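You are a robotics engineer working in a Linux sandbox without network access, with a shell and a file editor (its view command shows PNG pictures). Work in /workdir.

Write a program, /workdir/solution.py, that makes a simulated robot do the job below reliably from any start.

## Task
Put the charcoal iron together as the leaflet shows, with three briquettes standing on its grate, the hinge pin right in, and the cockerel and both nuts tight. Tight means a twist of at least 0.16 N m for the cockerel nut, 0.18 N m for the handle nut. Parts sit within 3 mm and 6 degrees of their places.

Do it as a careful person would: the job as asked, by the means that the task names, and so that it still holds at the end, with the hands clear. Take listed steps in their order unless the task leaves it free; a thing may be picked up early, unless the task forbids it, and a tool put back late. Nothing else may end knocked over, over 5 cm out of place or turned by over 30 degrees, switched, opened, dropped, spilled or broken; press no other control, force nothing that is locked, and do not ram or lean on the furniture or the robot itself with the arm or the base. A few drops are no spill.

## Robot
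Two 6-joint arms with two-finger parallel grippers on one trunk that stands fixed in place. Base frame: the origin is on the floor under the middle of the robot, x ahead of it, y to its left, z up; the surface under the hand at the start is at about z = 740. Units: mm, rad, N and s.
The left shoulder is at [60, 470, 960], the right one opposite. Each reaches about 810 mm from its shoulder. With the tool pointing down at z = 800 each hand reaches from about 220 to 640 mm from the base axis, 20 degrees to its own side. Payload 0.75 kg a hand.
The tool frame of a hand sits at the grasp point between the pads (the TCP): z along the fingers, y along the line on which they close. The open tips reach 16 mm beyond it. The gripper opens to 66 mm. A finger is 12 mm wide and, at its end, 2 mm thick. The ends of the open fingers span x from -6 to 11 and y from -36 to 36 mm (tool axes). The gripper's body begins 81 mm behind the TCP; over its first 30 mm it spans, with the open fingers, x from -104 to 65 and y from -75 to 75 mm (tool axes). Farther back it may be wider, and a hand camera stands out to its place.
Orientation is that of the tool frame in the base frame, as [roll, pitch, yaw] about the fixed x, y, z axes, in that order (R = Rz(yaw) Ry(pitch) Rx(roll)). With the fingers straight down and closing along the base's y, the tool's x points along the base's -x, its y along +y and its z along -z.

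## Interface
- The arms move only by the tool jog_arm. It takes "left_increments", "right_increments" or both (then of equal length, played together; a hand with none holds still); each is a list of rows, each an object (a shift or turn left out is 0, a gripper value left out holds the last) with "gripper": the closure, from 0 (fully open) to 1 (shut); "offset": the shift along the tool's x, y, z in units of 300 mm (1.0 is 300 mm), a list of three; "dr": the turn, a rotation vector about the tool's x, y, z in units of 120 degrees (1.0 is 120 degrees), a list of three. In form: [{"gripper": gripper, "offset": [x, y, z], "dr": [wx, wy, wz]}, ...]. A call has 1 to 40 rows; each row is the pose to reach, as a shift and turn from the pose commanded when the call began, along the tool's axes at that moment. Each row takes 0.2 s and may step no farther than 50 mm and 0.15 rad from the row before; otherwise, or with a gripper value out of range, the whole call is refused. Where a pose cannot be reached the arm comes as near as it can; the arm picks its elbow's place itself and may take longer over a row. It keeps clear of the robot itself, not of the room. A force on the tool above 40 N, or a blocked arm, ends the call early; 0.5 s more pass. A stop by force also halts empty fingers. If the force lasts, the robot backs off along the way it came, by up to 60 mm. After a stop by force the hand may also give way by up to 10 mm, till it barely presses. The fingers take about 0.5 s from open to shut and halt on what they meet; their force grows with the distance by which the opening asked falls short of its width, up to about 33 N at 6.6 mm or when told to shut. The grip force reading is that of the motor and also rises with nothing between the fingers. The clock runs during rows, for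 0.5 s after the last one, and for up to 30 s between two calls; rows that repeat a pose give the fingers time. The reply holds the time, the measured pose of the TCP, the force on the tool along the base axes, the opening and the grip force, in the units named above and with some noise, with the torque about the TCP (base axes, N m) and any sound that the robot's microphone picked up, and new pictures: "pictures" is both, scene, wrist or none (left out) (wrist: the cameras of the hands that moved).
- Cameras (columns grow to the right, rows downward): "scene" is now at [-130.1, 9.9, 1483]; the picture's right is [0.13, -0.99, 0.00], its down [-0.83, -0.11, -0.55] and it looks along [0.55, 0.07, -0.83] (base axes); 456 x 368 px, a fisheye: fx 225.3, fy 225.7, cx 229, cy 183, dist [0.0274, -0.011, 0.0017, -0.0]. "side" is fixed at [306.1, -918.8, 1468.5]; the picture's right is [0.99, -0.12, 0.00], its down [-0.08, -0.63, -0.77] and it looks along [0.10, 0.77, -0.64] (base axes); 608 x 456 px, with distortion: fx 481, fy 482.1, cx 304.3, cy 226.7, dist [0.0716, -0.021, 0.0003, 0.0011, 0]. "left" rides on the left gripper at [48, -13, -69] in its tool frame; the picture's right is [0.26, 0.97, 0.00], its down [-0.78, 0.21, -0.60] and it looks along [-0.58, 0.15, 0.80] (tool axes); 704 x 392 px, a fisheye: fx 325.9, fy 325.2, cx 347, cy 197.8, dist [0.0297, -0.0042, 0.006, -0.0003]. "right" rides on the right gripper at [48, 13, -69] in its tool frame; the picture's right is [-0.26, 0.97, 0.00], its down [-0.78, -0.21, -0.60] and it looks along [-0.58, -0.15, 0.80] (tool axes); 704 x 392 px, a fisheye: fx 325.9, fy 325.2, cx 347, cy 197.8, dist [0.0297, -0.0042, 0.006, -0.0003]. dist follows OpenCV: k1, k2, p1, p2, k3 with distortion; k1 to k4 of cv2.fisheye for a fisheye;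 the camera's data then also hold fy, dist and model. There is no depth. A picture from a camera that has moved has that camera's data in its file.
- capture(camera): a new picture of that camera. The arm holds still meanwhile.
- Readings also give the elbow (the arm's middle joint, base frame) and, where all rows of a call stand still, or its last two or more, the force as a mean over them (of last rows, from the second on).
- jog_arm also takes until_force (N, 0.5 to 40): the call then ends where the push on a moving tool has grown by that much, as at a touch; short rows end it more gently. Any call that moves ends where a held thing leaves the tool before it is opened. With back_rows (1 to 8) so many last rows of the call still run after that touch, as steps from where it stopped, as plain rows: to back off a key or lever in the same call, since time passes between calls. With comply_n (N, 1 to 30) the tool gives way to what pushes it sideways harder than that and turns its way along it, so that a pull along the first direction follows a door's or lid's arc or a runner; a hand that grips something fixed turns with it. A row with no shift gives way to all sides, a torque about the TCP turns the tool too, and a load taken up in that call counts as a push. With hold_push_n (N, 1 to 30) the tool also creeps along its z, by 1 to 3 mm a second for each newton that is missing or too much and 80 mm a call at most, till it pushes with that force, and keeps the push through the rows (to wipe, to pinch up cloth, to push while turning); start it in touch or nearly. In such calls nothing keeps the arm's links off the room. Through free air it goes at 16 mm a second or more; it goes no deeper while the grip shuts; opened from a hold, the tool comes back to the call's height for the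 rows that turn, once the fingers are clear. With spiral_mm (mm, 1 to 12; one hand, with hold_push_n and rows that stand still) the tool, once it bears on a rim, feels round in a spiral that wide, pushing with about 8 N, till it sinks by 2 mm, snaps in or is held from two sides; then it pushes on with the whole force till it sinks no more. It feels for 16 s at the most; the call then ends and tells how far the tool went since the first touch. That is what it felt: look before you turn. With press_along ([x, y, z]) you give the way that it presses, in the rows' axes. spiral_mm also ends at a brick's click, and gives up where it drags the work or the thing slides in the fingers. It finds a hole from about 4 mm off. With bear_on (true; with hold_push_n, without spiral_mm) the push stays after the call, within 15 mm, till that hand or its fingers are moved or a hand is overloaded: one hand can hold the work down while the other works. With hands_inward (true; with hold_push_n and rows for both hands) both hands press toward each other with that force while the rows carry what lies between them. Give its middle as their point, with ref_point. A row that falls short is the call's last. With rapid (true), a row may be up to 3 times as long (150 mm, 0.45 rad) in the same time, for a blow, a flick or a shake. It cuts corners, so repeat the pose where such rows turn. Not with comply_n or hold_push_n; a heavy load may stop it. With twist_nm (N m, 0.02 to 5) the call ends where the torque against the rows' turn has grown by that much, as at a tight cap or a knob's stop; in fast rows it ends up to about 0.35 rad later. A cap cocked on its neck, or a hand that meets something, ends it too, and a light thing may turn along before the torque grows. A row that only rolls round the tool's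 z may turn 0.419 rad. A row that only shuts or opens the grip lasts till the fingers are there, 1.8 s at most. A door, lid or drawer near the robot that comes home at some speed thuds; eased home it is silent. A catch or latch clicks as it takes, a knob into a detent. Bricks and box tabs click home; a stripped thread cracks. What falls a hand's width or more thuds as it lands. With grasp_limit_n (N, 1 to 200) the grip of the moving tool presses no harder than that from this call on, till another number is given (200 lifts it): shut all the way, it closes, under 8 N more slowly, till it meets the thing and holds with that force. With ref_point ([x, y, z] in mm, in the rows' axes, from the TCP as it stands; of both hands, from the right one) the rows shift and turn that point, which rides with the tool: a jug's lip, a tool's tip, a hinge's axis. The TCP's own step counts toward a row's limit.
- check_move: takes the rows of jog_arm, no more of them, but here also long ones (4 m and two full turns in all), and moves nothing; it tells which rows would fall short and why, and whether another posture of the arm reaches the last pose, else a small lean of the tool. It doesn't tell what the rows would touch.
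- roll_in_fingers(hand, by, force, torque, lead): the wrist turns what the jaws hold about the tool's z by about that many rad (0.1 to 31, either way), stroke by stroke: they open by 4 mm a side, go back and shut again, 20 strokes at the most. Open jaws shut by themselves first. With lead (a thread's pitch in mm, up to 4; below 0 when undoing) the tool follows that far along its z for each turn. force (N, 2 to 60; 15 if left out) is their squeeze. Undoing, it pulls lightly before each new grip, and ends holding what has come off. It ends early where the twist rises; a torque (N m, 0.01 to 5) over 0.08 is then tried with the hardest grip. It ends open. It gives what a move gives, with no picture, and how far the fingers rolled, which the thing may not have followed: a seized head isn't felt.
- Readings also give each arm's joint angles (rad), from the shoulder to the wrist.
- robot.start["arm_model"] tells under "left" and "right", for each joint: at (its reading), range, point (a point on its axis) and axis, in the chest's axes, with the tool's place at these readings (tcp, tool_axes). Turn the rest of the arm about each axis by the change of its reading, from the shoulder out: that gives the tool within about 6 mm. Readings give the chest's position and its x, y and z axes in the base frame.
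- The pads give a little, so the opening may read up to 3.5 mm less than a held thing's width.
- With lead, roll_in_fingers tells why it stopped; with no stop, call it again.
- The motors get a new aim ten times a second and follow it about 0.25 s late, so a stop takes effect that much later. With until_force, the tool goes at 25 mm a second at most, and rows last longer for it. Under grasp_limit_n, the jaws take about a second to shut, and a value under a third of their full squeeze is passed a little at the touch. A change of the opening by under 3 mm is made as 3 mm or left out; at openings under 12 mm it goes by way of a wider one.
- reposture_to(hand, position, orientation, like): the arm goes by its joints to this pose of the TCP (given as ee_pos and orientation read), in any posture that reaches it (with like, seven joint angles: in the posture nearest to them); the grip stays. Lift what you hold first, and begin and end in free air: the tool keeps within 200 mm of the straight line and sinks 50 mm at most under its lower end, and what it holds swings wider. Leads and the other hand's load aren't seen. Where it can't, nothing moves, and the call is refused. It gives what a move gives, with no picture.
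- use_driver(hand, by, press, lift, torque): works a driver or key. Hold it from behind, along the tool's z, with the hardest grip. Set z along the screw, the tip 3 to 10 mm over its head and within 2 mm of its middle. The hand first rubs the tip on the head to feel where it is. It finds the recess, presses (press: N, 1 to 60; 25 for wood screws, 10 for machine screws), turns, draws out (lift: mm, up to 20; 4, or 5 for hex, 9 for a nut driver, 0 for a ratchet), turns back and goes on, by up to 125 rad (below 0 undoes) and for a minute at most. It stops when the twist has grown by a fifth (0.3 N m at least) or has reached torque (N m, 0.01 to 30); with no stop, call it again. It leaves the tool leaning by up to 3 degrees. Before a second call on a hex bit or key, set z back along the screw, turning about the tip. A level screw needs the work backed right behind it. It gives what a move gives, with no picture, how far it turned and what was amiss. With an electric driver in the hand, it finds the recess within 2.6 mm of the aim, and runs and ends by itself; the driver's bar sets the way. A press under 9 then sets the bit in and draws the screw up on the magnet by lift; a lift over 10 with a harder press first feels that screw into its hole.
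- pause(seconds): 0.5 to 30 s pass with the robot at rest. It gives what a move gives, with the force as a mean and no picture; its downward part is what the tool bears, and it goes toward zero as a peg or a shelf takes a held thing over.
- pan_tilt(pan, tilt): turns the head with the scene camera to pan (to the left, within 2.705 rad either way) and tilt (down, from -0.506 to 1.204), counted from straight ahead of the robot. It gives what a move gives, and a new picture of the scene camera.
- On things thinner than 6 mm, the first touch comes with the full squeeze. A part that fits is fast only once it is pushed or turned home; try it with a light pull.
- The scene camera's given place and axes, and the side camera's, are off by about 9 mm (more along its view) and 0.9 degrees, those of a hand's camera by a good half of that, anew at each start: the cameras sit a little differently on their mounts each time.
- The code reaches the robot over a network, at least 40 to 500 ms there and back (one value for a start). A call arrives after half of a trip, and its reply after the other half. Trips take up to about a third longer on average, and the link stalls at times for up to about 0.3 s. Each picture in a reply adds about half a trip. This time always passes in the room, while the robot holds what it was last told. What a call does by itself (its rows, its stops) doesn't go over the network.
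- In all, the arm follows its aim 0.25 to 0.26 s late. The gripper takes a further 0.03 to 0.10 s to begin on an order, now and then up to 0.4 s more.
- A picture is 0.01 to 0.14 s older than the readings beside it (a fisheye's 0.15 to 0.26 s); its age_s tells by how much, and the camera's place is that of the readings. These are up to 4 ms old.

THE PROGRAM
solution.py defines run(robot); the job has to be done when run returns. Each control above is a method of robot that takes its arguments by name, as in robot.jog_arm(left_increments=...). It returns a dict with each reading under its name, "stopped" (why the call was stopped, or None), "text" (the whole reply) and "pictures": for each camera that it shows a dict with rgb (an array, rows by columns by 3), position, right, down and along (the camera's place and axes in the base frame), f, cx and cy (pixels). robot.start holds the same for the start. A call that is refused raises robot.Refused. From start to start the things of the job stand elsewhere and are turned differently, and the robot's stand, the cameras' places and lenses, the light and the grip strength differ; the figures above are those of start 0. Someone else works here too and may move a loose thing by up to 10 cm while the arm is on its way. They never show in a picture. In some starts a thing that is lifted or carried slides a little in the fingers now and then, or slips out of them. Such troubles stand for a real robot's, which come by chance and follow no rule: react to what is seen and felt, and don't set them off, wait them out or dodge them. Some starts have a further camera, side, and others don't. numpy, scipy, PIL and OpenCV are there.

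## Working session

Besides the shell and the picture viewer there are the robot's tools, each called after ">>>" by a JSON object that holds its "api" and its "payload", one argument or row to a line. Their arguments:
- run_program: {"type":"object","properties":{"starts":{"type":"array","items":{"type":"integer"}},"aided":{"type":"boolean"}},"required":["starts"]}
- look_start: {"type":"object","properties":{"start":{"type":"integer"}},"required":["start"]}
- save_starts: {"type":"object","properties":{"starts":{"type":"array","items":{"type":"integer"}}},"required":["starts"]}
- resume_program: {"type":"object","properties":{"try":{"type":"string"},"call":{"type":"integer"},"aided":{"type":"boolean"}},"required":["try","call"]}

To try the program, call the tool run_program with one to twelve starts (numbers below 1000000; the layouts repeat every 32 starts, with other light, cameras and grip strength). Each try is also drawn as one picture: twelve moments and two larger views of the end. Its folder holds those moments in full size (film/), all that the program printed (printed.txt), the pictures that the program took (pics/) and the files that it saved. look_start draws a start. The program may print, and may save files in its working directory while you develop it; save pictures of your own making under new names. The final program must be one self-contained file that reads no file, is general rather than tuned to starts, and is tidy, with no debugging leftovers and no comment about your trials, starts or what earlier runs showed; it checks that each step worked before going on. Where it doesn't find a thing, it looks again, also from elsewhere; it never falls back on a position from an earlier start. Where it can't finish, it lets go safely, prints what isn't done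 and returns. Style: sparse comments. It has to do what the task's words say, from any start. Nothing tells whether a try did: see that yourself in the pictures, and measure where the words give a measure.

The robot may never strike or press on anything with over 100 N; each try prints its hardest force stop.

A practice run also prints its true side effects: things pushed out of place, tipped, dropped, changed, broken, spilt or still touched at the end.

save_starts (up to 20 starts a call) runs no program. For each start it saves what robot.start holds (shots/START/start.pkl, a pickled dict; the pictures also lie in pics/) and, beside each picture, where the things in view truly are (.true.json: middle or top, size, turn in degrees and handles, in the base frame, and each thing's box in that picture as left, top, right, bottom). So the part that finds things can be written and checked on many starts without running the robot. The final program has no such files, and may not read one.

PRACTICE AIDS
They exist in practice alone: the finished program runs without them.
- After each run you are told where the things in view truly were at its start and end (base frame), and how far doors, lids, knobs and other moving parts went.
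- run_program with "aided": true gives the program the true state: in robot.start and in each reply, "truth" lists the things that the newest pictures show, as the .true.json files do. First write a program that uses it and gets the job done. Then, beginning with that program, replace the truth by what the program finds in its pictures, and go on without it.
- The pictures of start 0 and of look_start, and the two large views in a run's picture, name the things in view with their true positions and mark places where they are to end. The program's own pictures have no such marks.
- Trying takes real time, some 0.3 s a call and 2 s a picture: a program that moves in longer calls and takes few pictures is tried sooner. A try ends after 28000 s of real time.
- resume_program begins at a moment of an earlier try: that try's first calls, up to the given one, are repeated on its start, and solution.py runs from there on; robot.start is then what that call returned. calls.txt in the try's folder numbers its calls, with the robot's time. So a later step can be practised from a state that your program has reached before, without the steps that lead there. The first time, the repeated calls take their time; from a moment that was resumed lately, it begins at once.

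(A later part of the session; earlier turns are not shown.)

```bash
cd /workdir; cat src/j_hands.py src/g_kinds.py; cat devtail.py lib.py
```

```text
# Taking parts and putting them down

class Hands(Planner):
    def glide(self, arm, T, step=12, **options):
        arm.regain_step()
        arm.glide(T, step, **options)
        self.require_free(arm)

    def rise(self, arm, height, rest=3, pictures="wrist"):
        arm.regain_step()
        self.glide(arm, shift(z=height) @ forward(arm.side, arm.goal), 11, rest=rest, pictures=pictures)

    def spread_for(self, arm, thing, grip, tool):
        """How wide the fingers may stand round a thing."""
        gaps = self.gaps(arm, LIFTS @ tool, grip.opening, skip=[thing])
        return grip.opening if min(gap.min() for key, gap in gaps.items() if key) > 1.5 else grip.release

    def reach(self, thing, arm, grip, same):
        """Brings the open fingers round a thing."""
        def aim(height=0):
            return shift(z=height) @ thing.pose @ same @ grip.T

        first = FIRST_LOOK[0] @ aim() @ FIRST_LOOK[1]
        self.failures[arm, grip] += 0.7
        self.travel(arm, first, OPEN if self.room(arm, first[None], OPEN)[0] > 5 else grip.opening)
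        if not self.look(arm, thing):
            self.lose(thing.root)
            raise Trouble(f"the {thing.kind.name} is not where it was")
        for height in (28, 12):
            opening = self.spread_for(arm, thing, grip, aim())
            if arm.solve(LIFTS @ aim())[1].min() < 0 or self.room(arm, LIFTS @ aim(), opening, skip=[thing]).min() < -0.8:
                raise Trouble(f"there is no room to grip the {thing.kind.name}")
            arm.tune()
            self.glide(arm, aim(height), 20, opening=opening, rest=3, pictures="wrist")
            self.look(arm, thing, only=True)
            if thing not in self.last_view.seen and thing.root.kind is not BODY and self.failures[arm, grip] < 1:
                self.rise(arm, 40, pictures="none")
                raise Trouble(f"the {thing.kind.name} seems to have moved")
        for height in (4, 0):
            arm.tune()
            self.glide(arm, aim(height), 5)
        TRACE(self, 'reached', arm, arm.miss(grip.pads))
        miss = arm.miss(grip.pads)
        if norm(miss - max(miss[2], 0) / 2 * Z) > 3.5:
            self.rise(arm, 30)
            raise Trouble(f"the fingers did not get round the {thing.kind.name}")
        if grip.skims:
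            self.bear(arm, aim(), PAD, Z, (3, 5, 7, 9))

    def close(self, arm, kind, grip):
        arm.grip(0, grasp_limit_n=kind.squeeze)
        TRACE(self, 'close', arm, grip)
        if arm.halted or not -4.5 < arm.gap - grip.width < 3:
            arm.grip(max(grip.opening, min(arm.gap + 6, OPEN)))
            self.rise(arm, 30)
            raise Trouble(f"the {kind.name} was not gripped well")

    def grasp(self, thing, arm, grip, same):
        self.reach(thing, arm, grip, same)
        self.close(arm, thing.kind, grip)
        pads = same @ grip.T @ grip.pads
        off = untwist(inv(arm.pose @ grip.pads) @ thing.pose @ pads) * [1, 0, 1, 0, 1, 0]
        play = ((0.7, 0.15, 0.7), (0.5, 1, 0.12)) if thing.kind is COVER else ((0.7, 0.3, 0.7), (1, 2, 1))
        self.put(thing, arm, grip.pads @ twist(off) @ inv(pads), *play)
        arm.held, arm.width, thing.grip, thing.pads, thing.fumbles = thing, arm.gap, grip, pads, 0

    def lift(self, arm):
        """Raises what the hand has taken, and draws it out from under whatever overhangs it."""
        tool = forward(arm.side, arm.goal)
        asides = [np.zeros(3), *(32 * turn(Z, np.arange(0, 360, 45))[:, :3, 0])]
        ways = [frame([12 * Z + aside / 2, *(aside + np.outer(np.arange(12, 110, 12), Z))]) @ tool for aside in asides]
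        rooms = [min(self.room(arm, way, arm.gap, arm.held).min(), 6, 99 * arm.solve(way[:5])[1].min() + 5) for way in ways]
        best = np.argmax(rooms)
        if rooms[0] < 0 and rooms[best] > 2:
            self.rise(arm, 12, 0, "none")
            self.glide(arm, ways[best][1], 8, rest=0)
            self.rise(arm, 43)
        else:
            self.rise(arm, 55)

    def take(self, thing, link):
        self.grasp(thing, link.arm, link.grip, link.same)
        self.lift(link.arm)
        self.inspect(link.arm)
        self.failures[link.arm, link.grip] -= 0.7

    def inspect(self, arm, *wanted, only=False):
        """Looks at what the hand holds, and at other things."""
        if arm.emptied:
            raise Trouble(f"the {arm.held.kind.name} slipped out")
        return self.look(arm, *wanted, only=only)

    def bear(self, arm, aim, point, way_out, depths=(1, 3.5, 6, 8.5, 11)):
        """Moves on in small steps till the load bears on something, and tells how far short of the aim that is."""
        short = np.inf
        for depth in depths:
            self.glide(arm, frame(-depth * way_out) @ aim, 4)
            before, short = short, (arm.pose @ point - aim @ point)[:3, 3] @ way_out
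            if before - short < 1 and short + depth > 1.8:
                break
        TRACE(self, 'bear', arm, short, arm.miss(point))
        return short

    def let_go(self, arm, opening, way_out):
        """Takes most of the push off what the hand holds and opens the fingers."""
        push = min(arm.miss() @ way_out + 3 - 2 * way_out[2], 0)
        self.glide(arm, frame(-push * way_out) @ forward(arm.side, arm.goal), 4, rest=1)
        arm.grip(opening)
        arm.held = None

    def set_down(self, thing, pose):
        arm = thing.parent

        def aim(height=0):
            return shift(z=height) @ pose @ inv(thing.local)

        self.travel(arm, aim(40))
        self.inspect(arm)
        if min(gap[0] for key, gap in self.gaps(arm, aim()[None], thing.grip.release, thing).items() if key) < -1:
            self.shunned.append(carry(pose, thing.shape.corners))
            raise Trouble(f"the place for the {thing.kind.name} is taken")
        for height in (14, 5):
            arm.tune()
            self.glide(arm, aim(height))
        if not -15 < self.bear(arm, aim(), PAD, Z, np.arange(1, 20, 2.5)) < 7:
            self.shunned.append(carry(pose, thing.shape.corners))
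            self.rise(arm, 50)
            raise Trouble(f"the {thing.kind.name} did not come down on the table")
        rest = frame((arm.pose @ thing.local - pose)[:3, 3] * [1, 1, 0]) @ pose
        self.let_go(arm, self.spread_for(arm, thing, thing.grip, aim()), Z)
        self.put(thing, None, rest, (2, 2, 0.4), (0.3, 0.3, 3))
        self.rise(arm, 50)
        if thing.kind is SHUTTER and abs(rest[2, 2]) < 0.5 or not self.look(arm, thing):
            self.lose(thing)

    def rake(self, thing):
        """Hooks the nearer end of a long thing with the shut fingers, and swings it toward the arm."""
        arm = self.arms[int(thing.centre[1] < 0)]
        inward = unit((shoulder(arm.side) - thing.centre) * [1, 1, 0])
        yaw, lean = mesh(range(0, 360, 90), range(15, 48, 4))
        tools = attitude(heading(-inward) + yaw, lean, heading(-inward)) @ shift(-3.4, 0, -16)
        for height in (60, 20, 0):
            along, across = (axis * np.sign(axis @ inward) for axis in thing.pose[:3, :2].T)
            tip = thing.centre + (thing.shape.half[0] - 18) * along - (thing.shape.half[1] + 12) * across - 6 * Z
            ways = frame(tip + [60 * Z, 0 * Z, 55 * across, 55 * across + 50 * Z])[:, None] @ tools
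            free = np.min([self.room(arm, T, 0, skip=[thing]) for T in ways], 0) > 2
            best = (free & (arm.solve(ways)[1].min(0) > 0.02)).argmax()
            if not free[best] or arm.solve(ways[:, best])[1].min() < 0.02:
                raise Trouble(f"the {thing.kind.name} is out of reach")
            if height == 60:
                self.travel(arm, ways[0, best], 0)
                self.look(arm, thing)
                tools = tools[best, None]
            else:
                arm.tune()
                self.glide(arm, shift(z=height) @ ways[1, 0])
        self.glide(arm, ways[2, 0], 6)
        self.glide(arm, frame(-6 * across) @ ways[2, 0])
        self.rise(arm, 50)
        self.lose(thing)

    def drag(self, body, move):
        arm, grip = move.arm, move.grip
        path = inv(body.pose) @ move.path
        top = self.lidded() or body
        self.reach(top, arm, grip, inv(top.pose) @ body.pose)
        self.close(arm, BODY, grip)
        hold = inv(body.pose) @ forward(arm.side, arm.goal)
        tools = np.concatenate([[body.pose], body.pose @ path]) @ hold
        tools = np.concatenate([blend(a, b, [0.5, 1]) for a, b in zip(tools, tools[1:])])
        arm.play(arm.solve(tools)[0], rest=2)
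        for _ in range(2):
            TRACE(self, 'drag', arm)
            lag = (tools[-1] - arm.pose)[:3, 3] * [1, 1, 0]
            more = min(norm(lag), 72 - norm(arm.miss()))
            if not arm.halted and more > 5:
                arm.glide(frame(more * unit(lag)) @ forward(arm.side, arm.goal), 7)
        T, moved = arm.pose @ inv(hold), norm((arm.pose - tools[0])[:2, 3]) > 8
        point = carry(hold, grip.pads[:3, 3]) * [1, 1, 0]
        T = shift(*carry(T, point)[:2], TABLE) @ turn(Z, heading(T[:, 0])) @ frame(-point)
        self.put(body, None, T, (3, 3, 0.4), (0.2, 0.2, 0.5))
        A = adjoint(frame(point))
        self.P[body.slot, body.slot] += A @ spread(0, (0, 0, 7)) @ A.T
        arm.glide(T @ hold, 7)
        arm.grip(grip.opening + 6)
        self.rise(arm, 60)
        seen = self.look(arm, top)
        self.travel(arm, next(self.outlooks(arm, top.pose[:3] @ np.r_[FOOTING, 1], 240), arm.pose), OPEN)
        if not self.look(arm, top) and not seen:
            self.lose(body)
        TRACE(self, 'dragged', body, move, T)
        self.failures[arm, grip] -= 0.7 * moved


# How the parts lie and how they are held

class Grip:
    """The tool's pose T in a part's frame. Only a final grip suits the assembly; the others serve to move the part.

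    A grip that skims goes on down from T till the fingertips touch what the part lies on.
    """

    def __init__(self, T, width, final=True, cost=0.0, pads=PAD, skims=False):
        self.T, self.width, self.final, self.cost, self.pads, self.skims = T, width, final, cost, pads, skims
        self.opening, self.release = min(round(width) + 10, OPEN), round(width) + 5


def pinch(point, width, pitches, depths=(10,), across=0, roll=0, final=None, flips=(0, 180), axial=False, cost=0.0):
    """Grips that close along a part's y axis, turned by across or roll, and are pitched about that line.

    The point lies so deep in the fingers, whose tips are at 16. The pitches in final suit the assembly.
    """
    pads = [shift(0 if axial else 3.4, 0, depth) for depth in depths]
    return [Grip(frame(point) @ turn(X, roll) @ turn(Z, across) @ turn(Y, pitch) @ DOWN @ turn(Z, flip) @ inv(P), width,
                 final is None or pitch in final, cost + 0.15 * (P[2, 3] - depths[0]), P, P[2, 3] > 16)
            for pitch in pitches for flip in flips for P in pads]


def spins(step, over=False):
    return [turn(X, flip) @ turn(Z, yaw) for flip in (0, 180)[:1 + over] for yaw in range(0, 360, step)]


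def wall_grips():
    leans = range(-45, 46, 15)
    grips = [pinch((WALL / 2, 0, RIM - 9), WALL, leans, (7,), 90)]
    for s in BOTH:
        grips.append(pinch((-12, s * 38, 87), 7.5, leans, (7,), cost=0.2))
        for x in (31.5, 73.5, 115.5, 149):
            slope = heading(np.array([2, half_width(x + 1) - half_width(x - 1)]))
            grips.append(pinch((x, s * (half_width(x) - WALL / 2), RIM - 9), WALL, leans, (7,), s * slope))
    return grips


def sleeve_kind(name, length):
    return Kind(name, sleeve_shape(length), STEEL, [(UPRIGHT, 1), (turn(X, 90), 180)], 2, spins(15, True),
                [pinch((0, 0, length - 9), 16.2, (0, 15, 30, 45), final=(0, 15)),
                 pinch((0, 0, length - 9), 16.2, (45, 60, 90), (13,), final=())])


UPRIGHT = np.eye(4)
LEANS = (0, -15, 15, -30, 30, -42, 42)
BODY = Kind("body", body_shape(), IRON, [(UPRIGHT, 360)], grips=wall_grips())
COVER = Kind("lid", lid_shape(), IRON, [(UPRIGHT, 360)], grips=[pinch((72.5, 0, 12), 17.8, [0], [12], flips=[180])], weight=0.6)
LUMP = Grip(shift(z=RIM) @ COVER.grips[0].T, COVER.grips[0].width, pads=COVER.grips[0].pads)
GRATE = Kind("grate", grate_shape(), IRON, [(UPRIGHT, 360)], grips=[
    pinch((77.5, 0, 46), 51.9, LEANS, (6,), 90), pinch((101.7, 0, 46), 25.2, LEANS, (6,), final=(), cost=1.5)], weight=0.35)
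BRIQUETTE = Kind("briquette", briquette_shape(), IRON, [(UPRIGHT, 60), (turn(X, 90), 180)], 3, spins(60, True), [
    pinch((0, 0, 36), 32.9, (0, 15, 30, 45), (8,)), pinch((0, 0, 30), 38, (45, 90), (7,), 90, final=(), cost=1)], 15)
SHUTTER = Kind("shutter", shutter_shape(), BRASS, [(UPRIGHT, 360)], grips=[
    pinch((40, 0, 8.7), 17.6, (25, 35, 45), (12.8,)), pinch((40, 0, 8.7), 17.6, (0, -20, -40), (12.8,), final=()),
    pinch((40, 0, 9.3), 11.3, (0, -25, 25, -45, 45), (12.8,), 90, final=(), cost=0.5),
    pinch((40, 0, 9.3), 20.4, (-46, -38, 38, 46), (12.8,), 45, final=(), cost=2),
    pinch((40, 0, 9.3), 20.4, (-46, -38, 38, 46), (12.8,), -45, final=(), cost=2),
    pinch((23, 0, 1.3), 41.6, (0,), (15.2,), final=(), cost=2),
    pinch((37, 0, 1.3), 41.6, (112, 118, 124, 140, 164, 190, 205), (10.5,), final=())],
    tumbles=[(turn(Y, -164), 360), (turn(Y, -73), 360)], stops=2)  # from the second it topples onto its back
PIN = Kind("hinge pin", pin_shape(), BRASS, [(turn(Y, 90), 360)], 1, spins(15), [
    pinch((0, 0, 4.5), 16, [90], (11.7, 13), flips=[180]), pinch((0, 0, 7), 16, (105, 120), (11.7, 13), flips=[180]),
    pinch((0, 0, 7.5), 16, (60, 90, 120), (11.7, 13), final=())])
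COCKEREL = Kind("cockerel", cockerel_shape(), BRASS, [(UPRIGHT, 360), (turn(X, 100), 360), (turn(X, -100), 360)], grips=[
    pinch((0, 0, 33), 7, (0,), (12,), axial=True), pinch((0, 0, 30), 7, (-25, 25), final=()),
    pinch((1.3, 0, 33), 35.5, (-130, -100, -75, -60, -52, 52, 60, 75, 100, 130), (12, 14), 90, final=()),
    pinch((0, 0, 4), 25, (-125, -100, -75, 75, 100, 125), (11,), 90, final=(), cost=2)])
SHORT_SLEEVE, LONG_SLEEVE = sleeve_kind("short sleeve", SHORT), sleeve_kind("long sleeve", LONG)
SHIELD = Kind("shield", shield_shape(), BRASS, [(shift(z=18), 180), (UPRIGHT, 180)], 1, spins(180, True), [
    pinch((0, 0, 1), 54, (0, 15, 30, 40), (11,)),
    *(pinch((x, 0, 1), 54, (0, -15, 15, -28, 28, -40, 40), (12,), cost=-x / 16) for x in (-12, -24, -35, -46)),
    *(pinch((x, 0, 1), 54, (0, -15, 15), (19,), cost=4 - x / 16) for x in (0, -20))])
HANDLE = Kind("handle", handle_shape(), RED, [(UPRIGHT, 180)], 1, spins(180, True), [
    pinch((0, 0, 11.5), 23.2, (0, 15, 30, 42), (8, 10), final=(0, 15, 30)),
    pinch((-58, 0, 11.5), 23, (0, 25, -25, -40, -50), (8,), final=(), cost=1),
    pinch((-58, 0, 11.5), 23, (-40, -50), (8,), roll=90, final=(), cost=1),
    *(pinch((x, 0, 11.5), 23, (36, 44, 52), (8,), roll=90, final=(), cost=1) for x in (-18, 0, 18))],
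    tumbles=[(turn(Y, 90), 180), (turn(X, 90), 180)])
NUT = Kind("nut", nut_shape(), BRASS, [(UPRIGHT, 1)], 2, spins(15), [
    pinch((0, 0, 10), 25.9, (0,), (8.5,), flips=(0,), axial=True), pinch((0, 0, 10), 25.9, (15, 30, 42), final=()),
< truncated lines 279-326 >
...+ LONG, [np.mean(STUDS)]),
         *on_studs(NUT, LID + SHORT + 2 + LONG + 23)]
COVER_STEP, SHIELD_STEP = map([step.kind for step in STEPS].index, (COVER, SHIELD))
ELBOW_ROOM = np.array([(-50, -170, 0), (30, -170, 0), (240, -50, 0), (240, 50, 0), (120, 80, 0), (-50, 70, 0)])
WIDE_BERTH = np.c_[mirrored([-130, 130, 330], [160, 170, 110]), np.zeros(6)]
# Degrees a stroke, how high over the seat the nut is gripped, and the hand's lift and opening to turn back
STROKES = {COCKEREL: (180, 1.5, 38, 21), NUT: (296, 3, 5, 34)}
WIND = 148  # the wrist's roll at the end of a stroke
TWIST = 0.24  # N m


# ---- dev only
import pickle,os,time,glob,json,traceback
cv2.setNumThreads(1)
np.set_printoptions(linewidth=200,suppress=True,precision=1)
class Recorder:
    def __init__(s,robot,n=0):
        s.robot=robot;s.start=robot.start;s.Refused=robot.Refused;s.n=n;s.log=[];s.keep('start',{},robot.start)
    def keep(s,name,kw,r):
        s.last=r;r=dict(r);r['pictures']={k:{a:b for a,b in p.items() if a!='rgb'} for k,p in r.get('pictures',{}).items()}
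        s.log.append(dict(n=s.n,name=name,kw=kw,reply=r))
    def __getattr__(s,name):
        def f(**kw):
            s.n+=1;r=getattr(s.robot,name)(**kw);s.keep(name,kw,r);return r
        return f
    def save(s): pickle.dump(s.log,open('log.pkl','wb'))
KINDS=[k for f in FAMILIES for k in f]+[STAND,LEAFLET]
GRIPID={id(g):(k.name,i) for k in KINDS for i,g in enumerate(k.grips)}
class Pk(pickle.Pickler):
    def persistent_id(s,o):
        if isinstance(o,Kind): return 'K',o.name
        if isinstance(o,Step): return 'T',STEPS.index(o)
        if isinstance(o,type) and issubclass(o,Exception): return 'N',''
        if isinstance(o,Shape): return next(('S',k.name) for k in KINDS if k.shape is o)
        if isinstance(o,(View,Recorder)): return 'N',''
        if isinstance(o,Grip) and id(o) in GRIPID: return 'G',GRIPID[id(o)]
        if isinstance(o,type) and o.__name__ in('Job','Arm','Thing','Grip','Fitting'): return 'C',o.__name__
class Unpk(pickle.Unpickler):
    def persistent_load(s,p):
        K={k.name:k for k in KINDS}
        return STEPS[p[1]] if p[0]=='T' else K[p[1]] if p[0]=='K' else K[p[1]].shape if p[0]=='S' else K[p[1][0]].grips[min(p[1][1],len(K[p[1][0]].grips)-1)] if p[0]=='G' else globals()[p[1]] if p[0]=='C' else None
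def draw(w,v,z=1.,g=.7):
    im=cv2.resize((255*(v.rgb/255.)**g).astype(np.uint8)[...,::-1],None,fx=z,fy=z,interpolation=cv2.INTER_CUBIC);b=inv(w.camera(v))
    for t in w.things:
        if t.kind in FIXED or norm(carry(b,t.centre))>330: continue
        T=b@t.pose;e=(v.whole if t.parent is v.arm else v).edges_of(t.shape,T,[(o.shape,b@o.pose) for o in w.things if o is not t],pitch=5);uv=v.project(carry(T,e.P))
        for (x,y),r in zip((uv+.5)*z-.5,e.rim): cv2.circle(im,(int(x*16),int(y*16)),10,((0,0,255) if r else (0,255,0)) if t in v.seen else (255,0,0),-1,16,4)
    return im[::-1,::-1].copy()
def fmt(a):
    if isinstance(a,Arm): return f"{a.name[0]} gap{a.gap:.1f} F{a.force.round()}"
    if isinstance(a,Thing): return a.kind.name+str(a.centre.round())
    if isinstance(a,Grip): return f"w{a.width}"
    if isinstance(a,(float,np.floating)): return f"{a:.1f}"
    return str(a)
def say(*a):
    print(f"{R.n} {R.last['time']:.0f}s",*[fmt(x) for x in a],file=LOG,flush=True)
def ckname(r): return f"{r['time']:.0f}_{r['left_ee_pos'][0]:.0f}_{r['right_ee_pos'][0]:.0f}"
class Stop(Exception): pass
def TRACE(w,what,*a):
    if what=='step':
        for arm in w.arms: arm.reply=dict(arm.reply,pictures={})
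        w.call=R.n;w.sig=np.r_[R.last['time'],R.last['left_ee_pos'],R.last['right_ee_pos']]
        os.makedirs('ck',exist_ok=True);Pk(open(f'ck/{R.n}.pkl','wb')).dump(w);np.save(f'ck/{R.n}.npy',w.sig)
        say('== CK',len(w.fitted),f'cpu{time.process_time():.0f}')
        if len(w.fitted)>=STOP_AT and w.surveyed: raise Stop
        if os.path.getmtime(f'ck/{R.n}.npy')>1798263300: _print('OUT OF WALL TIME');raise Stop
        if STOP_HELD and len(w.fitted)>=STOP_AT-1 and any(a.held and a.held.grip.final for a in w.arms): raise Stop
    elif what=='look':
        v,wanted,seen=a;os.makedirs('dbg',exist_ok=True)
        cv2.imwrite(f'dbg/{R.n:04d}.jpg',draw(w,v,1.5),[cv2.IMWRITE_JPEG_QUALITY,88])
        ts=list(wanted)+[t for t in [v.arm.held] if t and t not in wanted]
        say('look',v.arm.name[0],*[f"{t.kind.name}:{v.seen[t].score:.2f}/{v.seen[t].share:.2f}{v.seen[t].error[:3]}{v.seen[t].error[3:]/DEG}" if t in v.seen else t.kind.name+':-' for t in ts])
    elif what=='watch':
        f=a[0];d=inv(f.base.pose@f.place(f.step.entry+6.5)@inv(f.same)@f.step.tip)@f.thing.pose@inv(f.same)@f.step.tip;d=untwist(d);say('watch',d[:3],d[3:]/DEG)
    elif what=='leap':
        if a[1]: say('leap',a[0],a[1],f'score{a[2].score:.2f} n{a[2].count:.0f} share{a[2].share:.2f}',a[2].good)
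    elif what=='identify': say('identify missing',[k.name for k in w.missing()])
    elif what=='plan': say('plan',a[0],' '.join(f"{l.arm.name[0]}{angle((l.pose@l.grip.T)[:3,2],-Z):.0f}@{carry(l.pose,a[0].shape.centre)[:2].round()}" for l in a[1]) if a[1] else 'NONE')
    elif what=='drags':
        at=lambda T:f"{carry(T,FOOTING)[:2].round()}{heading(T[:,0]):.0f}"
        say('drags',at(a[0].pose),*[f"{d.arm.name[0]}{d.grip.T[:2,3].round()}n{len(d.path)}->{at(d.path[-1])}c{int(d.crowd).bit_count()}" for d in a[1]])
    elif what=='dragged':
        at=lambda T:f"{carry(T,FOOTING)[:2].round()}{heading(T[:,0]):.0f}"
        say('dragged',at(a[0].pose),'hand',at(a[2]),'plan',at(a[1].path[-1]))
    elif what=='drag': say(what,a[0],a[0].miss(),untwist(inv(forward(a[0].side,a[0].goal))@a[0].pose)[3:]/DEG,a[0].reply['stopped'])
    elif what=='seated': say(what,a[0],a[1][:3],a[1][3:]/DEG,f'score{a[2].score:.2f} n{a[2].count:.0f} share{a[2].share:.2f}')
    else: say(what,*a)
_print=print
def print(*a,**k):
    if 'file' in k: return _print(*a,**k)
    _print(f"{R.n} {R.last['time']:.0f}s",*a);say('!!',*a)
def run(robot):
    global R,LOG
    LOG=open('trace.txt','w');R=Recorder(robot);job=None
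    if robot.start['time']>5:
        r=robot.start;sig=np.r_[r['time'],r['left_ee_pos'],r['right_ee_pos']]
        fs=sorted(glob.glob('/workdir/runs/*/ck/*.npy'),key=os.path.getmtime)[::-1]
        f=min(fs,key=lambda f:norm((np.load(f)-sig)*([.02]+[1]*6)).round(1));_print('resume',f[14:],norm(np.load(f)-sig).round(1))
        job=Unpk(open(f[:-3]+'pkl','rb')).load();R.n=job.call;job.setbacks=Trouble,robot.Refused;job.screens=[];job.__dict__.setdefault('hauls',0);[(t.__dict__.setdefault('fumbles',0),t.__dict__.setdefault('pads',t.grip and inv(t.local)@t.grip.pads)) for t in job.things]
        for a in job.arms: a.robot=R;a.take(dict(r,pictures={}));a.drag=DRAG.copy() if '016_' in f else a.drag;a.sag=a.sag*('016_' not in f)
        job.snap(job.arms[1])
    try:
        job=job or Job(R);done=job.work();job.retire();_print('FINISHED' if done else 'GAVE UP')
    except Stop: pass
    except Exception: say(traceback.format_exc());_print(traceback.format_exc()[-400:])
    finally: R.save();_print('fitted',len(job.fitted),'calls',R.n,'t',R.last['time'],'cpu',round(time.process_time()))
import pickle,json,glob,time,os,sys
from plot import plot,grid
for f in sorted(glob.glob('/workdir/src/*.py')): exec(compile(open(f).read(),f,'exec'))
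def TRACE(*a): pass
np.set_printoptions(linewidth=200,suppress=True,precision=2)
TR=pickle.load(open('/workdir/truth0.pkl','rb'))
def gam(im,g=.6): return (255*(im/255.)**g).astype(np.uint8)
def pack(ims,path='/workdir/v/a.png',W=1900):
    rows=[[]];w=0
    for i in ims:
        if w+i.shape[1]>W and rows[-1]: rows.append([]);w=0
        rows[-1].append(i);w+=i.shape[1]
    R=[np.hstack([cv2.copyMakeBorder(i,0,max(j.shape[0] for j in r)-i.shape[0],0,0,0) for i in r]) for r in rows]
    W=max(r.shape[1] for r in R)
    cv2.imwrite(path,np.vstack([cv2.copyMakeBorder(r,0,0,0,W-r.shape[1],0) for r in R]))
def rpose(r,h): return frame(r[h+'_ee_pos'],Rotation.from_euler('xyz',r[h+'_orientation']).as_matrix())
TN={'body':'charcoal iron body','lid':'iron lid','grate':'fire grate','briquette':'charcoal briquette','shutter':'air shutter','hinge pin':'hinge pin','cockerel':'cockerel nut','short sleeve':'short sleeve','long sleeve':'long sleeve','shield':'heat shield','handle':'wooden handle','nut':'handle nut'}
def draw(w,v,z=1.,things=None,g=.7):
    im=cv2.resize(gam(v.rgb,g)[...,::-1],None,fx=z,fy=z,interpolation=cv2.INTER_CUBIC);b=inv(w.camera(v))
    im=(im*(.6+.4/255*cv2.resize(v.free,im.shape[1::-1]))[...,None]).astype(np.uint8)
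    for t in things or w.things:
        T=b@t.pose;e=(v.whole if t.parent is v.arm else v).edges_of(t.shape,T,[(o.shape,b@o.pose) for o in w.things if o is not t],pitch=3);uv=v.project(carry(T,e.P))
        for (x,y),r in zip((uv+.5)*z-.5,e.rim): cv2.circle(im,(int(x*16),int(y*16)),10,((0,0,255) if r else (0,255,0)) if t in v.seen else (255,0,0),-1,16,4)
    return im[::-1,::-1].copy()
def report(w,st):
    out=[];A=[];B=[]
    near=lambda t:min((np.array(x['centre']) for x in TR[st%32] if x['name']==TN.get(t.kind.name)),key=lambda c:norm(c-t.centre))
    ts=[t for t in w.things if t.kind.name in TN]
    D=np.array([t.centre-near(t) for t in ts]);C=np.array([np.r_[t.centre[:2]-[450,0],300] for t in ts])/300;ok=norm(D,axis=1)<18
    M=np.linalg.lstsq(C[ok],D[ok],rcond=None)[0];R=D-C@M
    for k in [k for f in FAMILIES for k in f]:
        if len(w.all(k))<k.count: out.append(f'MISSING {k.name}')
        for t in w.all(k):
            if t in ts:
                d=R[ts.index(t)]
                out.append(f"{k.name[:3]}{100*getattr(t,'rating',0):.0f}"+(f' {np.round(d,0)}' if norm(d)>2.5 and not(k is NUT and norm(d)>30) else ''))
    return ' '.join(out)+f' off {M[2].round()}'
def load_log(run):
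    L=pickle.load(open(f'/workdir/runs/{run}/log.pkl','rb'))
    fs={k:sorted(glob.glob(f'/workdir/runs/{run}/pics/*_{k}.png')) for k in('left','right','scene','side')}
    for l in L:
        for k,p in l['reply']['pictures'].items(): p['file']=fs[k].pop(0) if fs[k] else None
    return L
def with_rgb(l):
    r=dict(l['reply']);r['pictures']={k:dict(p,rgb=cv2.imread(p['file'])[...,::-1].copy()) for k,p in r['pictures'].items()};return r
def survey_log(run,n=14):
    L=load_log(run);w=Planner(SimpleNamespace(start=L[0]['reply']));V=[]
    for l in L[1:]:
        for k in l['reply']['pictures']:
            if k in('left','right') and len(V)<n:
                a=w.arms[k=='right'];a.take(with_rgb(l));V.append(w.open_view(a))
    return w,V

class Pk(pickle.Pickler):
    def persistent_id(s,o):
        if isinstance(o,Kind): return 'K',o.name
        if isinstance(o,Shape):
            return next(('S',k.name) for k in KINDS if k.shape is o)
        if isinstance(o,View) or type(o).__name__=='Recorder': return 'N',''
        if isinstance(o,Grip) and id(o) in GRIPID: return 'G',GRIPID[id(o)]
class Unpk(pickle.Unpickler):
    def find_class(s,m,n): return globals()[n] if n in('Job','Planner','Arm','Thing','Grip') else Job if n=='Dry' else super().find_class(m,n)
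    def persistent_load(s,p):
        K={k.name:k for k in KINDS}
        return K[p[1]] if p[0]=='K' else K[p[1]].shape if p[0]=='S' else K[p[1][0]].grips[p[1][1]] if p[0]=='G' else None
KINDS=[k for f in FAMILIES for k in f]+[STAND,LEAFLET]
GRIPID={id(g):(k.name,i) for k in KINDS for i,g in enumerate(k.grips)}
def dump(w,path):
    for a in w.arms: a.reply=dict(a.reply,pictures={})
    Pk(open(path,'wb')).dump(w)
def why(w,t,pose=None,way=None,top=6):
    pose=t.pose if pose is None else pose;k=t.kind;rows=[]
    for arm in w.arms:
        for g in w.grips(k,arm):
            if way is not None and not g.final: continue
            c=effort(arm,pose@k.same@g.T,g.opening,k.weight)
            for s in np.argsort(c)[:24]:
                if np.isfinite(c[s]):
                    e,gaps=w.hindrance(arm,t,pose@k.same[s],g,LIFTS if way is None else way,())
                    worst=sorted(gaps.items(),key=lambda x:x[1])[:2]
                    rows.append((c[s]+e if np.isfinite(e) else 99-min(gaps.values(),default=-50),f"{arm.name[0]} g{k.grips.index(g)} w{g.width} lean{angle((pose@k.same[s]@g.T)[:3,2],-Z):.0f} c{c[s]:.1f} e{e:.1f} "+' '.join(f"{'table' if o is None else 'platform' if o is PLATFORM else o.kind.name}{v:.1f}" for o,v in worst)))
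    print(' ',k.name,carry(pose,k.shape.centre).round(),len(rows),'options');[print('    ',r[1]) for r in sorted(rows)[:top]]
def load(path): return Unpk(open(path,'rb')).load()
def topview(w,extra=(),z=.6):
    im=cv2.cvtColor(np.uint8(150+100*(w.inland>0)),cv2.COLOR_GRAY2BGR);im=cv2.resize(im,None,fx=3*z,fy=3*z)
    px=lambda P:np.int32(cell_of(P)*3*z)
    for t in w.things: cv2.fillConvexPoly(im,cv2.convexHull(px(carry(t.pose,t.shape.corners))),[(60,60,60),(200,120,0),(0,170,220),(0,0,200),(130,180,230),(255,255,255)][t.kind.tone]) if t.kind in FIXED else 0
    for t in w.things: cv2.fillConvexPoly(im,cv2.convexHull(px(carry(t.pose,t.shape.corners))),[(60,60,60),(200,120,0),(0,170,220),(0,0,200),(130,180,230),(255,255,255)][t.kind.tone]) if t.kind not in FIXED else 0
    for P,c in extra: cv2.polylines(im,[cv2.convexHull(px(P))],True,c,1)
    return im.transpose(1,0,2)[::-1,::-1][:,int(120*z):-int(120*z)].copy()
class Unpk2(Unpk):
    def persistent_load(s,p): return globals()[p[1]] if p[0]=='C' else KINDS[[k.name for k in KINDS].index(p[1][0])].grips[0] if p[0]=='G' else super().persistent_load(p)
def loadck(run,n): return Unpk2(open(f'/workdir/runs/{run}/ck/{n}.pkl','rb')).load()
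def rectify(v,T,xs,ys,z,k=8):
    x,y=np.meshgrid(np.arange(xs[0],xs[1],1/k),np.arange(ys[1],ys[0],-1/k));uv=v.project(carry(T,np.dstack([x,y,0*x+z]).reshape(-1,3))).reshape(*x.shape,2)
    im=cv2.remap(gam(v.rgb)[...,::-1].copy(),np.float32(uv),None,cv2.INTER_CUBIC)
    for a in range(int(np.ceil(xs[0]/10))*10,xs[1],10): cv2.line(im,((a-xs[0])*k,0),((a-xs[0])*k,12),(0,0,255));cv2.putText(im,str(a),((a-xs[0])*k+2,24),0,.45,(0,0,255))
    for a in range(int(np.ceil(ys[0]/10))*10,ys[1],10): cv2.line(im,(0,(ys[1]-a)*k),(12,(ys[1]-a)*k),(0,0,255));cv2.putText(im,str(a),(14,(ys[1]-a)*k),0,.45,(0,0,255))
    return im
class Unpk3(Unpk2):
    def persistent_load(s,p): return STEPS[p[1]] if p[0]=='T' else [k for k in KINDS if k.name==p[1][0]][0].grips[p[1][1]] if p[0]=='G' else super().persistent_load(p)
    def find_class(s,m,n): return globals()[n] if n=='Fitting' else super().find_class(m,n)
def loadck(run,n):
    w=Unpk3(open(f'/workdir/runs/{run}/ck/{n}.pkl','rb')).load();w.__dict__.setdefault('screens',[]);return w
def cks(run): return sorted(int(os.path.basename(f)[:-4]) for f in glob.glob(f'/workdir/runs/{run}/ck/*.pkl'))
def pictures(w,L,a,b):
    "yields (n,arm) with the logged reply taken, for the calls a<n<=b that have a picture"
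    for l in L:
        if a<l['n']<=b:
            r=with_rgb(l)
            for arm in w.arms: arm.take(r)
            for k in r['pictures']:
                if k in('left','right'): yield l['n'],w.arms[k=='right']
```

```bash
cd /workdir; grep -v -E "look|slide|approach|reached|close|bear|stroke|pulled" runs/041_start219/trace.txt | awk '$1>=285 && $1<=640' | cut -c1-170 | head -120
```

```text
286 827s drag l gap17.7 F[ 15. -13.  -5.] [-13.5  -4.1  -1.1] [-0.9 -0.5 -1.1] None
287 828s drag l gap17.7 F[ 15. -10.  -5.] [-23.   -9.7  -1.5] [-0.9 -0.5 -0.7] None
292 842s dragged [363.  71.]89 hand [364.  70.]90 plan [359.  64.]88
292 842s == CK 6 cpu124
292 842s drags [363.  71.]89 l[69. -0.]n2->[362.  41.]89c1
292 842s plan long sleeve[306. -80. 747.] r15@[306. -80.] r0@[ 460. -390.]
301 877s plan long sleeve[307. -81. 802.] r15@[307. -81.] r0@[ 460. -390.]
310 897s == CK 6 cpu135
310 897s drags [363.  71.]89 l[69. -0.]n2->[362.  41.]89c0
319 924s drag l gap17.7 F[-10.  22.   6.] [ -8.9 -13.4   1.5] [ 0.6  1.1 -1.4] None
320 926s drag l gap17.7 F[-8. 22.  6.] [-19.4 -19.5   1.5] [ 0.3  1.4 -2. ] None
325 939s dragged [372.  47.]91 hand [372.  48.]92 plan [362.  41.]89
325 939s == CK 6 cpu142
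325 939s drags [372.  47.]91
325 939s == CK 6 cpu149
325 939s plan hinge pin[ 466. -266.  757.] r1@[ 466. -266.] r30@[379. -61.]
334 972s == CK 6 cpu150
334 972s plan hinge pin[ 465. -267.  810.] r0@[ 465. -267.] r30@[379. -61.]
345 1008s watch [-0.  -1.3  0.5] [-0.1  0.2 -0.2]
345 1008s watch [ 0.5 -0.1  1.8] [-0.1  0.4 -0.2]
364 1044s == CK 6 cpu153
365 1045s seated hinge pin[380. -61. 827.] [-0.1 -1.4  0.1] [ 0.3 -0.   0. ] score0.86 n157 share0.31
365 1045s == CK 7 cpu154
365 1045s plan cockerel[ 358. -356.  751.] r14@[ 358. -356.] r0@[ 370. -390.] r40@[ 370. -390.] r60@[580.  60.] l25@[580.  60.] l25@[400. 270.] l0@[400. 270.] l0@[370. 14
375 1080s == CK 7 cpu157
375 1080s plan cockerel[ 359. -355.  805.] r15@[ 359. -355.] r3@[ 370. -390.] r40@[ 370. -390.] r60@[580.  60.] l25@[580.  60.] l25@[400. 270.] l0@[400. 270.] l0@[370. 14
383 1098s == CK 7 cpu159
383 1098s plan cockerel[ 371. -390.  748.] r40@[ 371. -390.] r60@[580.  60.] l25@[580.  60.] l25@[400. 270.] l0@[400. 270.] l0@[370. 140.]
392 1125s leap cockerel[ 371. -389.  801.] -24 score0.29 n625 share0.95 False
392 1125s leap cockerel[ 370. -388.  805.] 24 score0.18 n741 share0.92 False
392 1125s leap cockerel[ 370. -388.  799.] -48 score0.25 n576 share0.90 False
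392 1125s leap cockerel[ 370. -387.  807.] 48 score0.24 n767 share0.93 False
392 1125s == CK 7 cpu162
392 1125s plan cockerel[ 371. -389.  803.] r40@[ 371. -389.] r60@[580.  60.] l25@[580.  60.] l25@[400. 270.] l0@[400. 270.] l0@[370. 140.]
394 1136s leap cockerel[580.  60. 806.] -24 score0.19 n613 share0.95 False
394 1136s leap cockerel[578.  57. 805.] 24 score0.21 n677 share0.84 False
394 1136s leap cockerel[581.  62. 807.] -48 score0.23 n571 share0.88 False
394 1136s leap cockerel[577.  55. 806.] 48 score0.21 n716 share0.90 False
401 1149s == CK 7 cpu164
401 1149s plan cockerel[580.  61. 767.] l25@[580.  61.] l25@[520. 210.] l0@[520. 210.] l0@[370. 140.]
412 1184s == CK 7 cpu165
412 1184s plan cockerel[578.  65. 818.] l24@[578.  65.] l27@[520. 210.] l0@[520. 210.] l0@[370. 140.]
423 1216s == CK 7 cpu166
423 1216s plan cockerel[520. 208. 767.] l0@[520. 208.] l0@[370. 140.]
430 1232s == CK 7 cpu167
430 1232s plan cockerel[523. 211. 821.] l0@[523. 211.] l3@[370. 140.]
519 1426s == CK 7 cpu169
520 1428s seated cockerel[370. 140. 848.] [-1.1  0.7  0.2] [ 0.9  0.5 -1.4] score0.47 n398 share1.00
520 1428s == CK 8 cpu170
520 1428s plan short sleeve[446.  13. 750.] NONE
521 1441s lost short sleeve[446.  13. 750.]
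521 1441s !! Trying again: no way was found to bring the short sleeve to its seat
521 1441s == CK 8 cpu177
522 1446s identify missing ['short sleeve']
523 1453s identify missing ['short sleeve']
524 1459s identify missing ['short sleeve']
527 1473s identify missing ['short sleeve']
529 1485s identify missing ['short sleeve']
532 1499s identify missing ['short sleeve']
532 1499s plan short sleeve[ 399. -109.  758.] r16@[ 399. -109.] r15@[372. -19.]
541 1524s == CK 8 cpu188
541 1524s plan short sleeve[ 400. -109.  811.] r16@[ 400. -109.] r15@[372. -19.]
556 1556s == CK 8 cpu189
557 1557s seated short sleeve[371. -19. 831.] [ 0.   0.4 -0.2] [-0.1 -0.2 -0. ] score0.45 n77 share0.82
557 1557s == CK 9 cpu190
576 1640s identify missing []
576 1640s plan short sleeve[ 782. -109.  748.] NONE
577 1652s !! Trying again: no way was found to bring the short sleeve to its seat
577 1652s == CK 9 cpu200
577 1652s plan short sleeve[785. -99. 748.] NONE
578 1656s !! Trying again: no way was found to bring the short sleeve to its seat
578 1656s == CK 9 cpu201
578 1656s drags [371.  46.]91 l[69. -0.]n6->[398. 133.]83c0
587 1688s drag l gap17.7 F[  3. -18.  -4.] [21.7 25.4  1. ] [ 0.3 -1.3  1.9] None
588 1690s drag l gap17.7 F[ -2. -12.  -4.] [21.9 25.1  1.2] [ 0.7 -1.4  1.9] None
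592 1700s dragged [399. 131.]82 hand [398. 131.]81 plan [398. 133.]83
592 1700s == CK 9 cpu207
592 1700s drags [399. 131.]82
592 1700s == CK 9 cpu209
592 1700s plan short sleeve[785. -94. 748.] NONE
596 1720s !! Trying again: no way was found to bring the short sleeve to its seat
596 1720s == CK 9 cpu210
596 1720s drags [399. 131.]82 l[69. -0.]n4->[457. 152.]76c0
606 1753s drag l gap17.9 F[-12.   2.   5.] [21.9 18.9  1.4] [ 0.9 -0.8  1.3] None
607 1755s drag l gap17.9 F[-15.  -2.   3.] [27.9 29.4  1.2] [ 1.  -0.9  1.8] None
612 1768s dragged [451. 140.]75 hand [450. 139.]74 plan [457. 152.]76
612 1768s == CK 9 cpu216
612 1768s drags [451. 140.]75
612 1768s == CK 9 cpu219
612 1768s plan short sleeve[785. -94. 748.] NONE
616 1789s !! Trying again: no way was found to bring the short sleeve to its seat
616 1789s == CK 9 cpu220
616 1789s drags [451. 140.]75 l[69. -0.]n1->[466. 136.]75c0 l[69. -0.]n8->[399.  38.]65c0
626 1821s drag l gap17.9 F[-17.  15.   5.] [ 8.4 -0.   2.4] [ 1.4  0.5 -0.5] None
627 1823s drag l gap17.9 F[-19.  13.   4.] [13.   2.5  2.1] [ 1.5  0.5 -0.7] None
632 1835s dragged [463. 132.]77 hand [462. 133.]76 plan [466. 136.]75
632 1835s == CK 9 cpu226
632 1835s drags [463. 132.]77 l[69. -0.]n6->[376. 133.]70c0 l[69. -0.]n6->[409.  48.]62c0
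639 1854s drag l gap17.7 F[16. -9. -6.] [-21.4 -11.5   0.1] [-0.9  0.3 -0.7] None
640 1857s drag l gap17.9 F[14.  0. -5.] [-27.  -18.9   0.1] [-1.   0.9 -1.5] None
```

```bash
cd /workdir; sed -n 78,140p src/g_kinds.py; grep -n -B12 -A28 "has turned" runs/041_start220/trace.txt | cut -c1-170 | head -90
```

```text
    pinch((0, 0, 11.5), 23.2, (0, 15, 30, 42), (8, 10), final=(0, 15, 30)),
    pinch((-58, 0, 11.5), 23, (0, 25, -25, -40, -50), (8,), final=(), cost=1),
    pinch((-58, 0, 11.5), 23, (-40, -50), (8,), roll=90, final=(), cost=1),
    *(pinch((x, 0, 11.5), 23, (36, 44, 52), (8,), roll=90, final=(), cost=1) for x in (-18, 0, 18))],
    tumbles=[(turn(Y, 90), 180), (turn(X, 90), 180)])
NUT = Kind("nut", nut_shape(), BRASS, [(UPRIGHT, 1)], 2, spins(15), [
    pinch((0, 0, 10), 25.9, (0,), (8.5,), flips=(0,), axial=True), pinch((0, 0, 10), 25.9, (15, 30, 42), final=()),
    pinch((0, 0, 8), 25.9, (132, 139), (13,), final=())],
    tumbles=[(turn(X, 90), 360), (turn(X, 48), 360), (turn(X, 180), 1)])
BOARD = Kind("board", board_shape(), WOOD, [(UPRIGHT, 360)])
STAND = Kind("stand", stand_shape(), WOOD, [(UPRIGHT, 180)])
LEAFLET = Kind("leaflet", leaflet_shape(), BARE, [])
FAMILIES = [[BODY, COVER, GRATE], [BOARD], [SHIELD], [BRIQUETTE], [HANDLE], [PIN, COCKEREL, SHUTTER, NUT],
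            [SHORT_SLEEVE, LONG_SLEEVE]]
FIXED = (BOARD, STAND, LEAFLET)
CRADLE = shift(-11.3, -70, 16.3) @ turn(Y, 90)  # the board's rest for the pin
DEBUG = False


class Step:
    """A step of the leaflet.

    The part begins to mate at entry mm from its seat along way_out, with its point tip, and is let go at drop mm.
    Each row of swerve is such a distance, a shift along the iron and a tilt about the tip. After each stride the hand
    checks that the part has followed.
    """

    def __init__(self, kind, seat, entry, way_out=Z, drop=0.0, tip=(0, 0, 0), swerve=((0, 0, 0),), stride=10):
        self.kind, self.seat, self.entry, self.way_out, self.drop, self.tip = kind, seat, entry, way_out, drop, frame(tip)
        self.swerve, self.stride = np.transpose(swerve), stride
        self.way = np.array([self.pose(out) for out in np.linspace(drop, entry + 25, int(entry / 20) + 3)])

    @property
    def number(self):
        return STEPS.index(self)

    def pose(self, out):
        ahead, tilt = (np.interp(out, self.swerve[0], row) for row in self.swerve[1:])
        return frame(out * self.way_out + ahead * X) @ self.seat @ self.tip @ turn(Y, tilt) @ inv(self.tip)


def on_studs(kind, height, xs=STUDS, drop=0.0):
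    return [Step(kind, shift(x, 0, RIM + height), STUD_TOP - height, drop=drop, stride=18 if len(xs) == 1 else 30) for x in xs]


STEPS = [Step(SHUTTER, shift(-0.4, 0, 16.5) @ turn(Y, -90), 30,
              swerve=[(5, 0, 0), (15, 1, 0), (25, 2.2, -3), (33, 2.2, -3), (42, -3, -3), (55, -9, -3)]),
         Step(GRATE, shift(5, 0, FLOOR), RIM - FLOOR - 5.9, tip=(80, 0, 6)),
         *(Step(BRIQUETTE, shift(5 + x, 0, FLOOR + 9.5) @ turn(Z, 30), 48, stride=20) for x in BAYS[::-1]),
         Step(COVER, shift(0.4, 0, RIM), 20.5, tip=(72, 0, 0), stride=3,
              swerve=[(1, 0, 0), (7, -1, -2.5), (12, -1.2, -2.5), (15.5, 2.5, -2.5)]),
         Step(PIN, shift(HINGE_X, -LUG - 16, HINGE_Z) @ turn(X, -90), 88, -Y, tip=(0, 0, 100)),
         Step(COCKEREL, shift(FRONT_STUD, 0, RIM + LID), FRONT_TOP - RIM - LID),
         *on_studs(SHORT_SLEEVE, LID, drop=6), *on_studs(SHIELD, LID + SHORT, [np.mean(STUDS)], 10),
         *on_studs(LONG_SLEEVE, LID + SHORT + 2), *on_studs(HANDLE, LID + SHORT + 2 + LONG, [np.mean(STUDS)]),
         *on_studs(NUT, LID + SHORT + 2 + LONG + 23)]
COVER_STEP, SHIELD_STEP = map([step.kind for step in STEPS].index, (COVER, SHIELD))
ELBOW_ROOM = np.array([(-50, -170, 0), (30, -170, 0), (240, -50, 0), (240, 50, 0), (120, 80, 0), (-50, 70, 0)])
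WIDE_BERTH = np.c_[mirrored([-130, 130, 330], [160, 170, 110]), np.zeros(6)]
# Degrees a stroke, how high over the seat the nut is gripped, and the hand's lift and opening to turn back
STROKES = {COCKEREL: (180, 1.5, 38, 21), NUT: (296, 3, 5, 34)}
WIND = 148  # the wrist's roll at the end of a stroke
TWIST = 0.24  # N m
80-119 378s == CK 0 cpu80
81-119 378s plan shutter[ 580. -210.  746.] r45@[ 580. -210.] r45@[374.  -8.]
82-121 386s look r shutter:0.86/0.74[-0.4  0.3 -0.4][-0.2 -0.7  0.4]
83-122 388s look r shutter:0.84/1.00[-0.5  0.2 -0.3][ 0.  -0.   0.1]
84-123 390s look r shutter:0.80/0.92[-0.2  0.1 -0.1][0. 0. 0.]
85-125 393s reached r gap27.8 F[-6. -5.  4.] [ 0.2 -0.9 -0.5]
86-126 394s close r gap17.2 F[-3. -3.  2.] w17.6
87-127 396s look r shutter:0.64/0.70[-1.  0.  0.][0.5 0.1 0.1]
88-127 396s == CK 0 cpu81
89-127 396s plan shutter[ 579. -210.  797.] r45@[ 579. -210.] r45@[374.  -8.]
90-129 406s look r body:0.68/0.36[-1.5 -0.7  0.9][-0.4 -0.1  0.1] shutter:0.63/0.73[-6.4  1.4 -0.5][-0.3  2.4 -1.2]
91-130 408s look r body:0.63/0.36[ 0.3 -0.8  0.3][-0.4 -0.1  0.1] shutter:0.60/0.74[-0.6  0.8 -0.1][ 0.   0.2 -0.6]
92:130 408s !! Trying again: the shutter has turned in the fingers
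93-130 408s == CK 0 cpu82
94-130 408s plan shutter[375. -15. 821.] r50@[375. -15.] r43@[ 550. -120.] r45@[ 550. -120.] r45@[374. -10.]
95-132 418s look r shutter:0.66/0.78[ -3.7   0.1 -13.1][ -0.1 -13.4  -0.1]
96-132 418s !! Trying again: the place for the shutter is taken
97-132 418s == CK 0 cpu82
98-132 418s plan shutter[ 556. -120.  781.] NONE
99-132 418s plan shutter[ 556. -120.  781.] NONE
100-134 427s look r shutter:0.73/0.78[0.6 0.3 0.7][-0.   0.7 -0.2]
101-144 440s bear r gap17.2 F[ 3. -1.  5.] -18.9 [-0.5  0.1  0.4]
102-145 442s !! Trying again: the shutter did not come down on the table
103-145 442s == CK 0 cpu83
104-145 442s plan shutter[ 468. -541.  792.] NONE
105-145 442s plan shutter[ 468. -541.  792.] NONE
106-146 448s look r shutter:0.74/0.78[0.8 0.4 0.3][-0.2  0.2 -0.4]
107-156 462s bear r gap17.2 F[0. 1. 2.] -17.8 [-0.2 -0.3 -0.7]
108-157 464s !! Trying again: the shutter did not come down on the table
109-157 464s == CK 0 cpu83
110-157 464s plan shutter[ 315. -176.  794.] NONE
111-157 464s plan shutter[ 315. -176.  794.] NONE
112-158 469s look r shutter:0.66/0.75[0.9 0.1 0.2][-0.1  0.1 -0.1]
113-168 483s bear r gap17.2 F[-8. -2.  3.] -17.0 [ 0.4 -0.2 -1.5]
114-169 485s !! Trying again: the shutter did not come down on the table
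115-169 485s == CK 0 cpu84
116-169 485s plan shutter[ 529. -360.  794.] NONE
117-169 485s plan shutter[ 529. -360.  794.] NONE
118-170 489s look r shutter:0.75/0.71[ 0.7  0.1 -0.2][-0.1 -0.5 -0.1]
119-180 503s bear r gap17.2 F[ 2. -1.  2.] -17.4 [-1.3  0.4 -1.1]
120-181 505s !! Trying again: the shutter did not come down on the table
```

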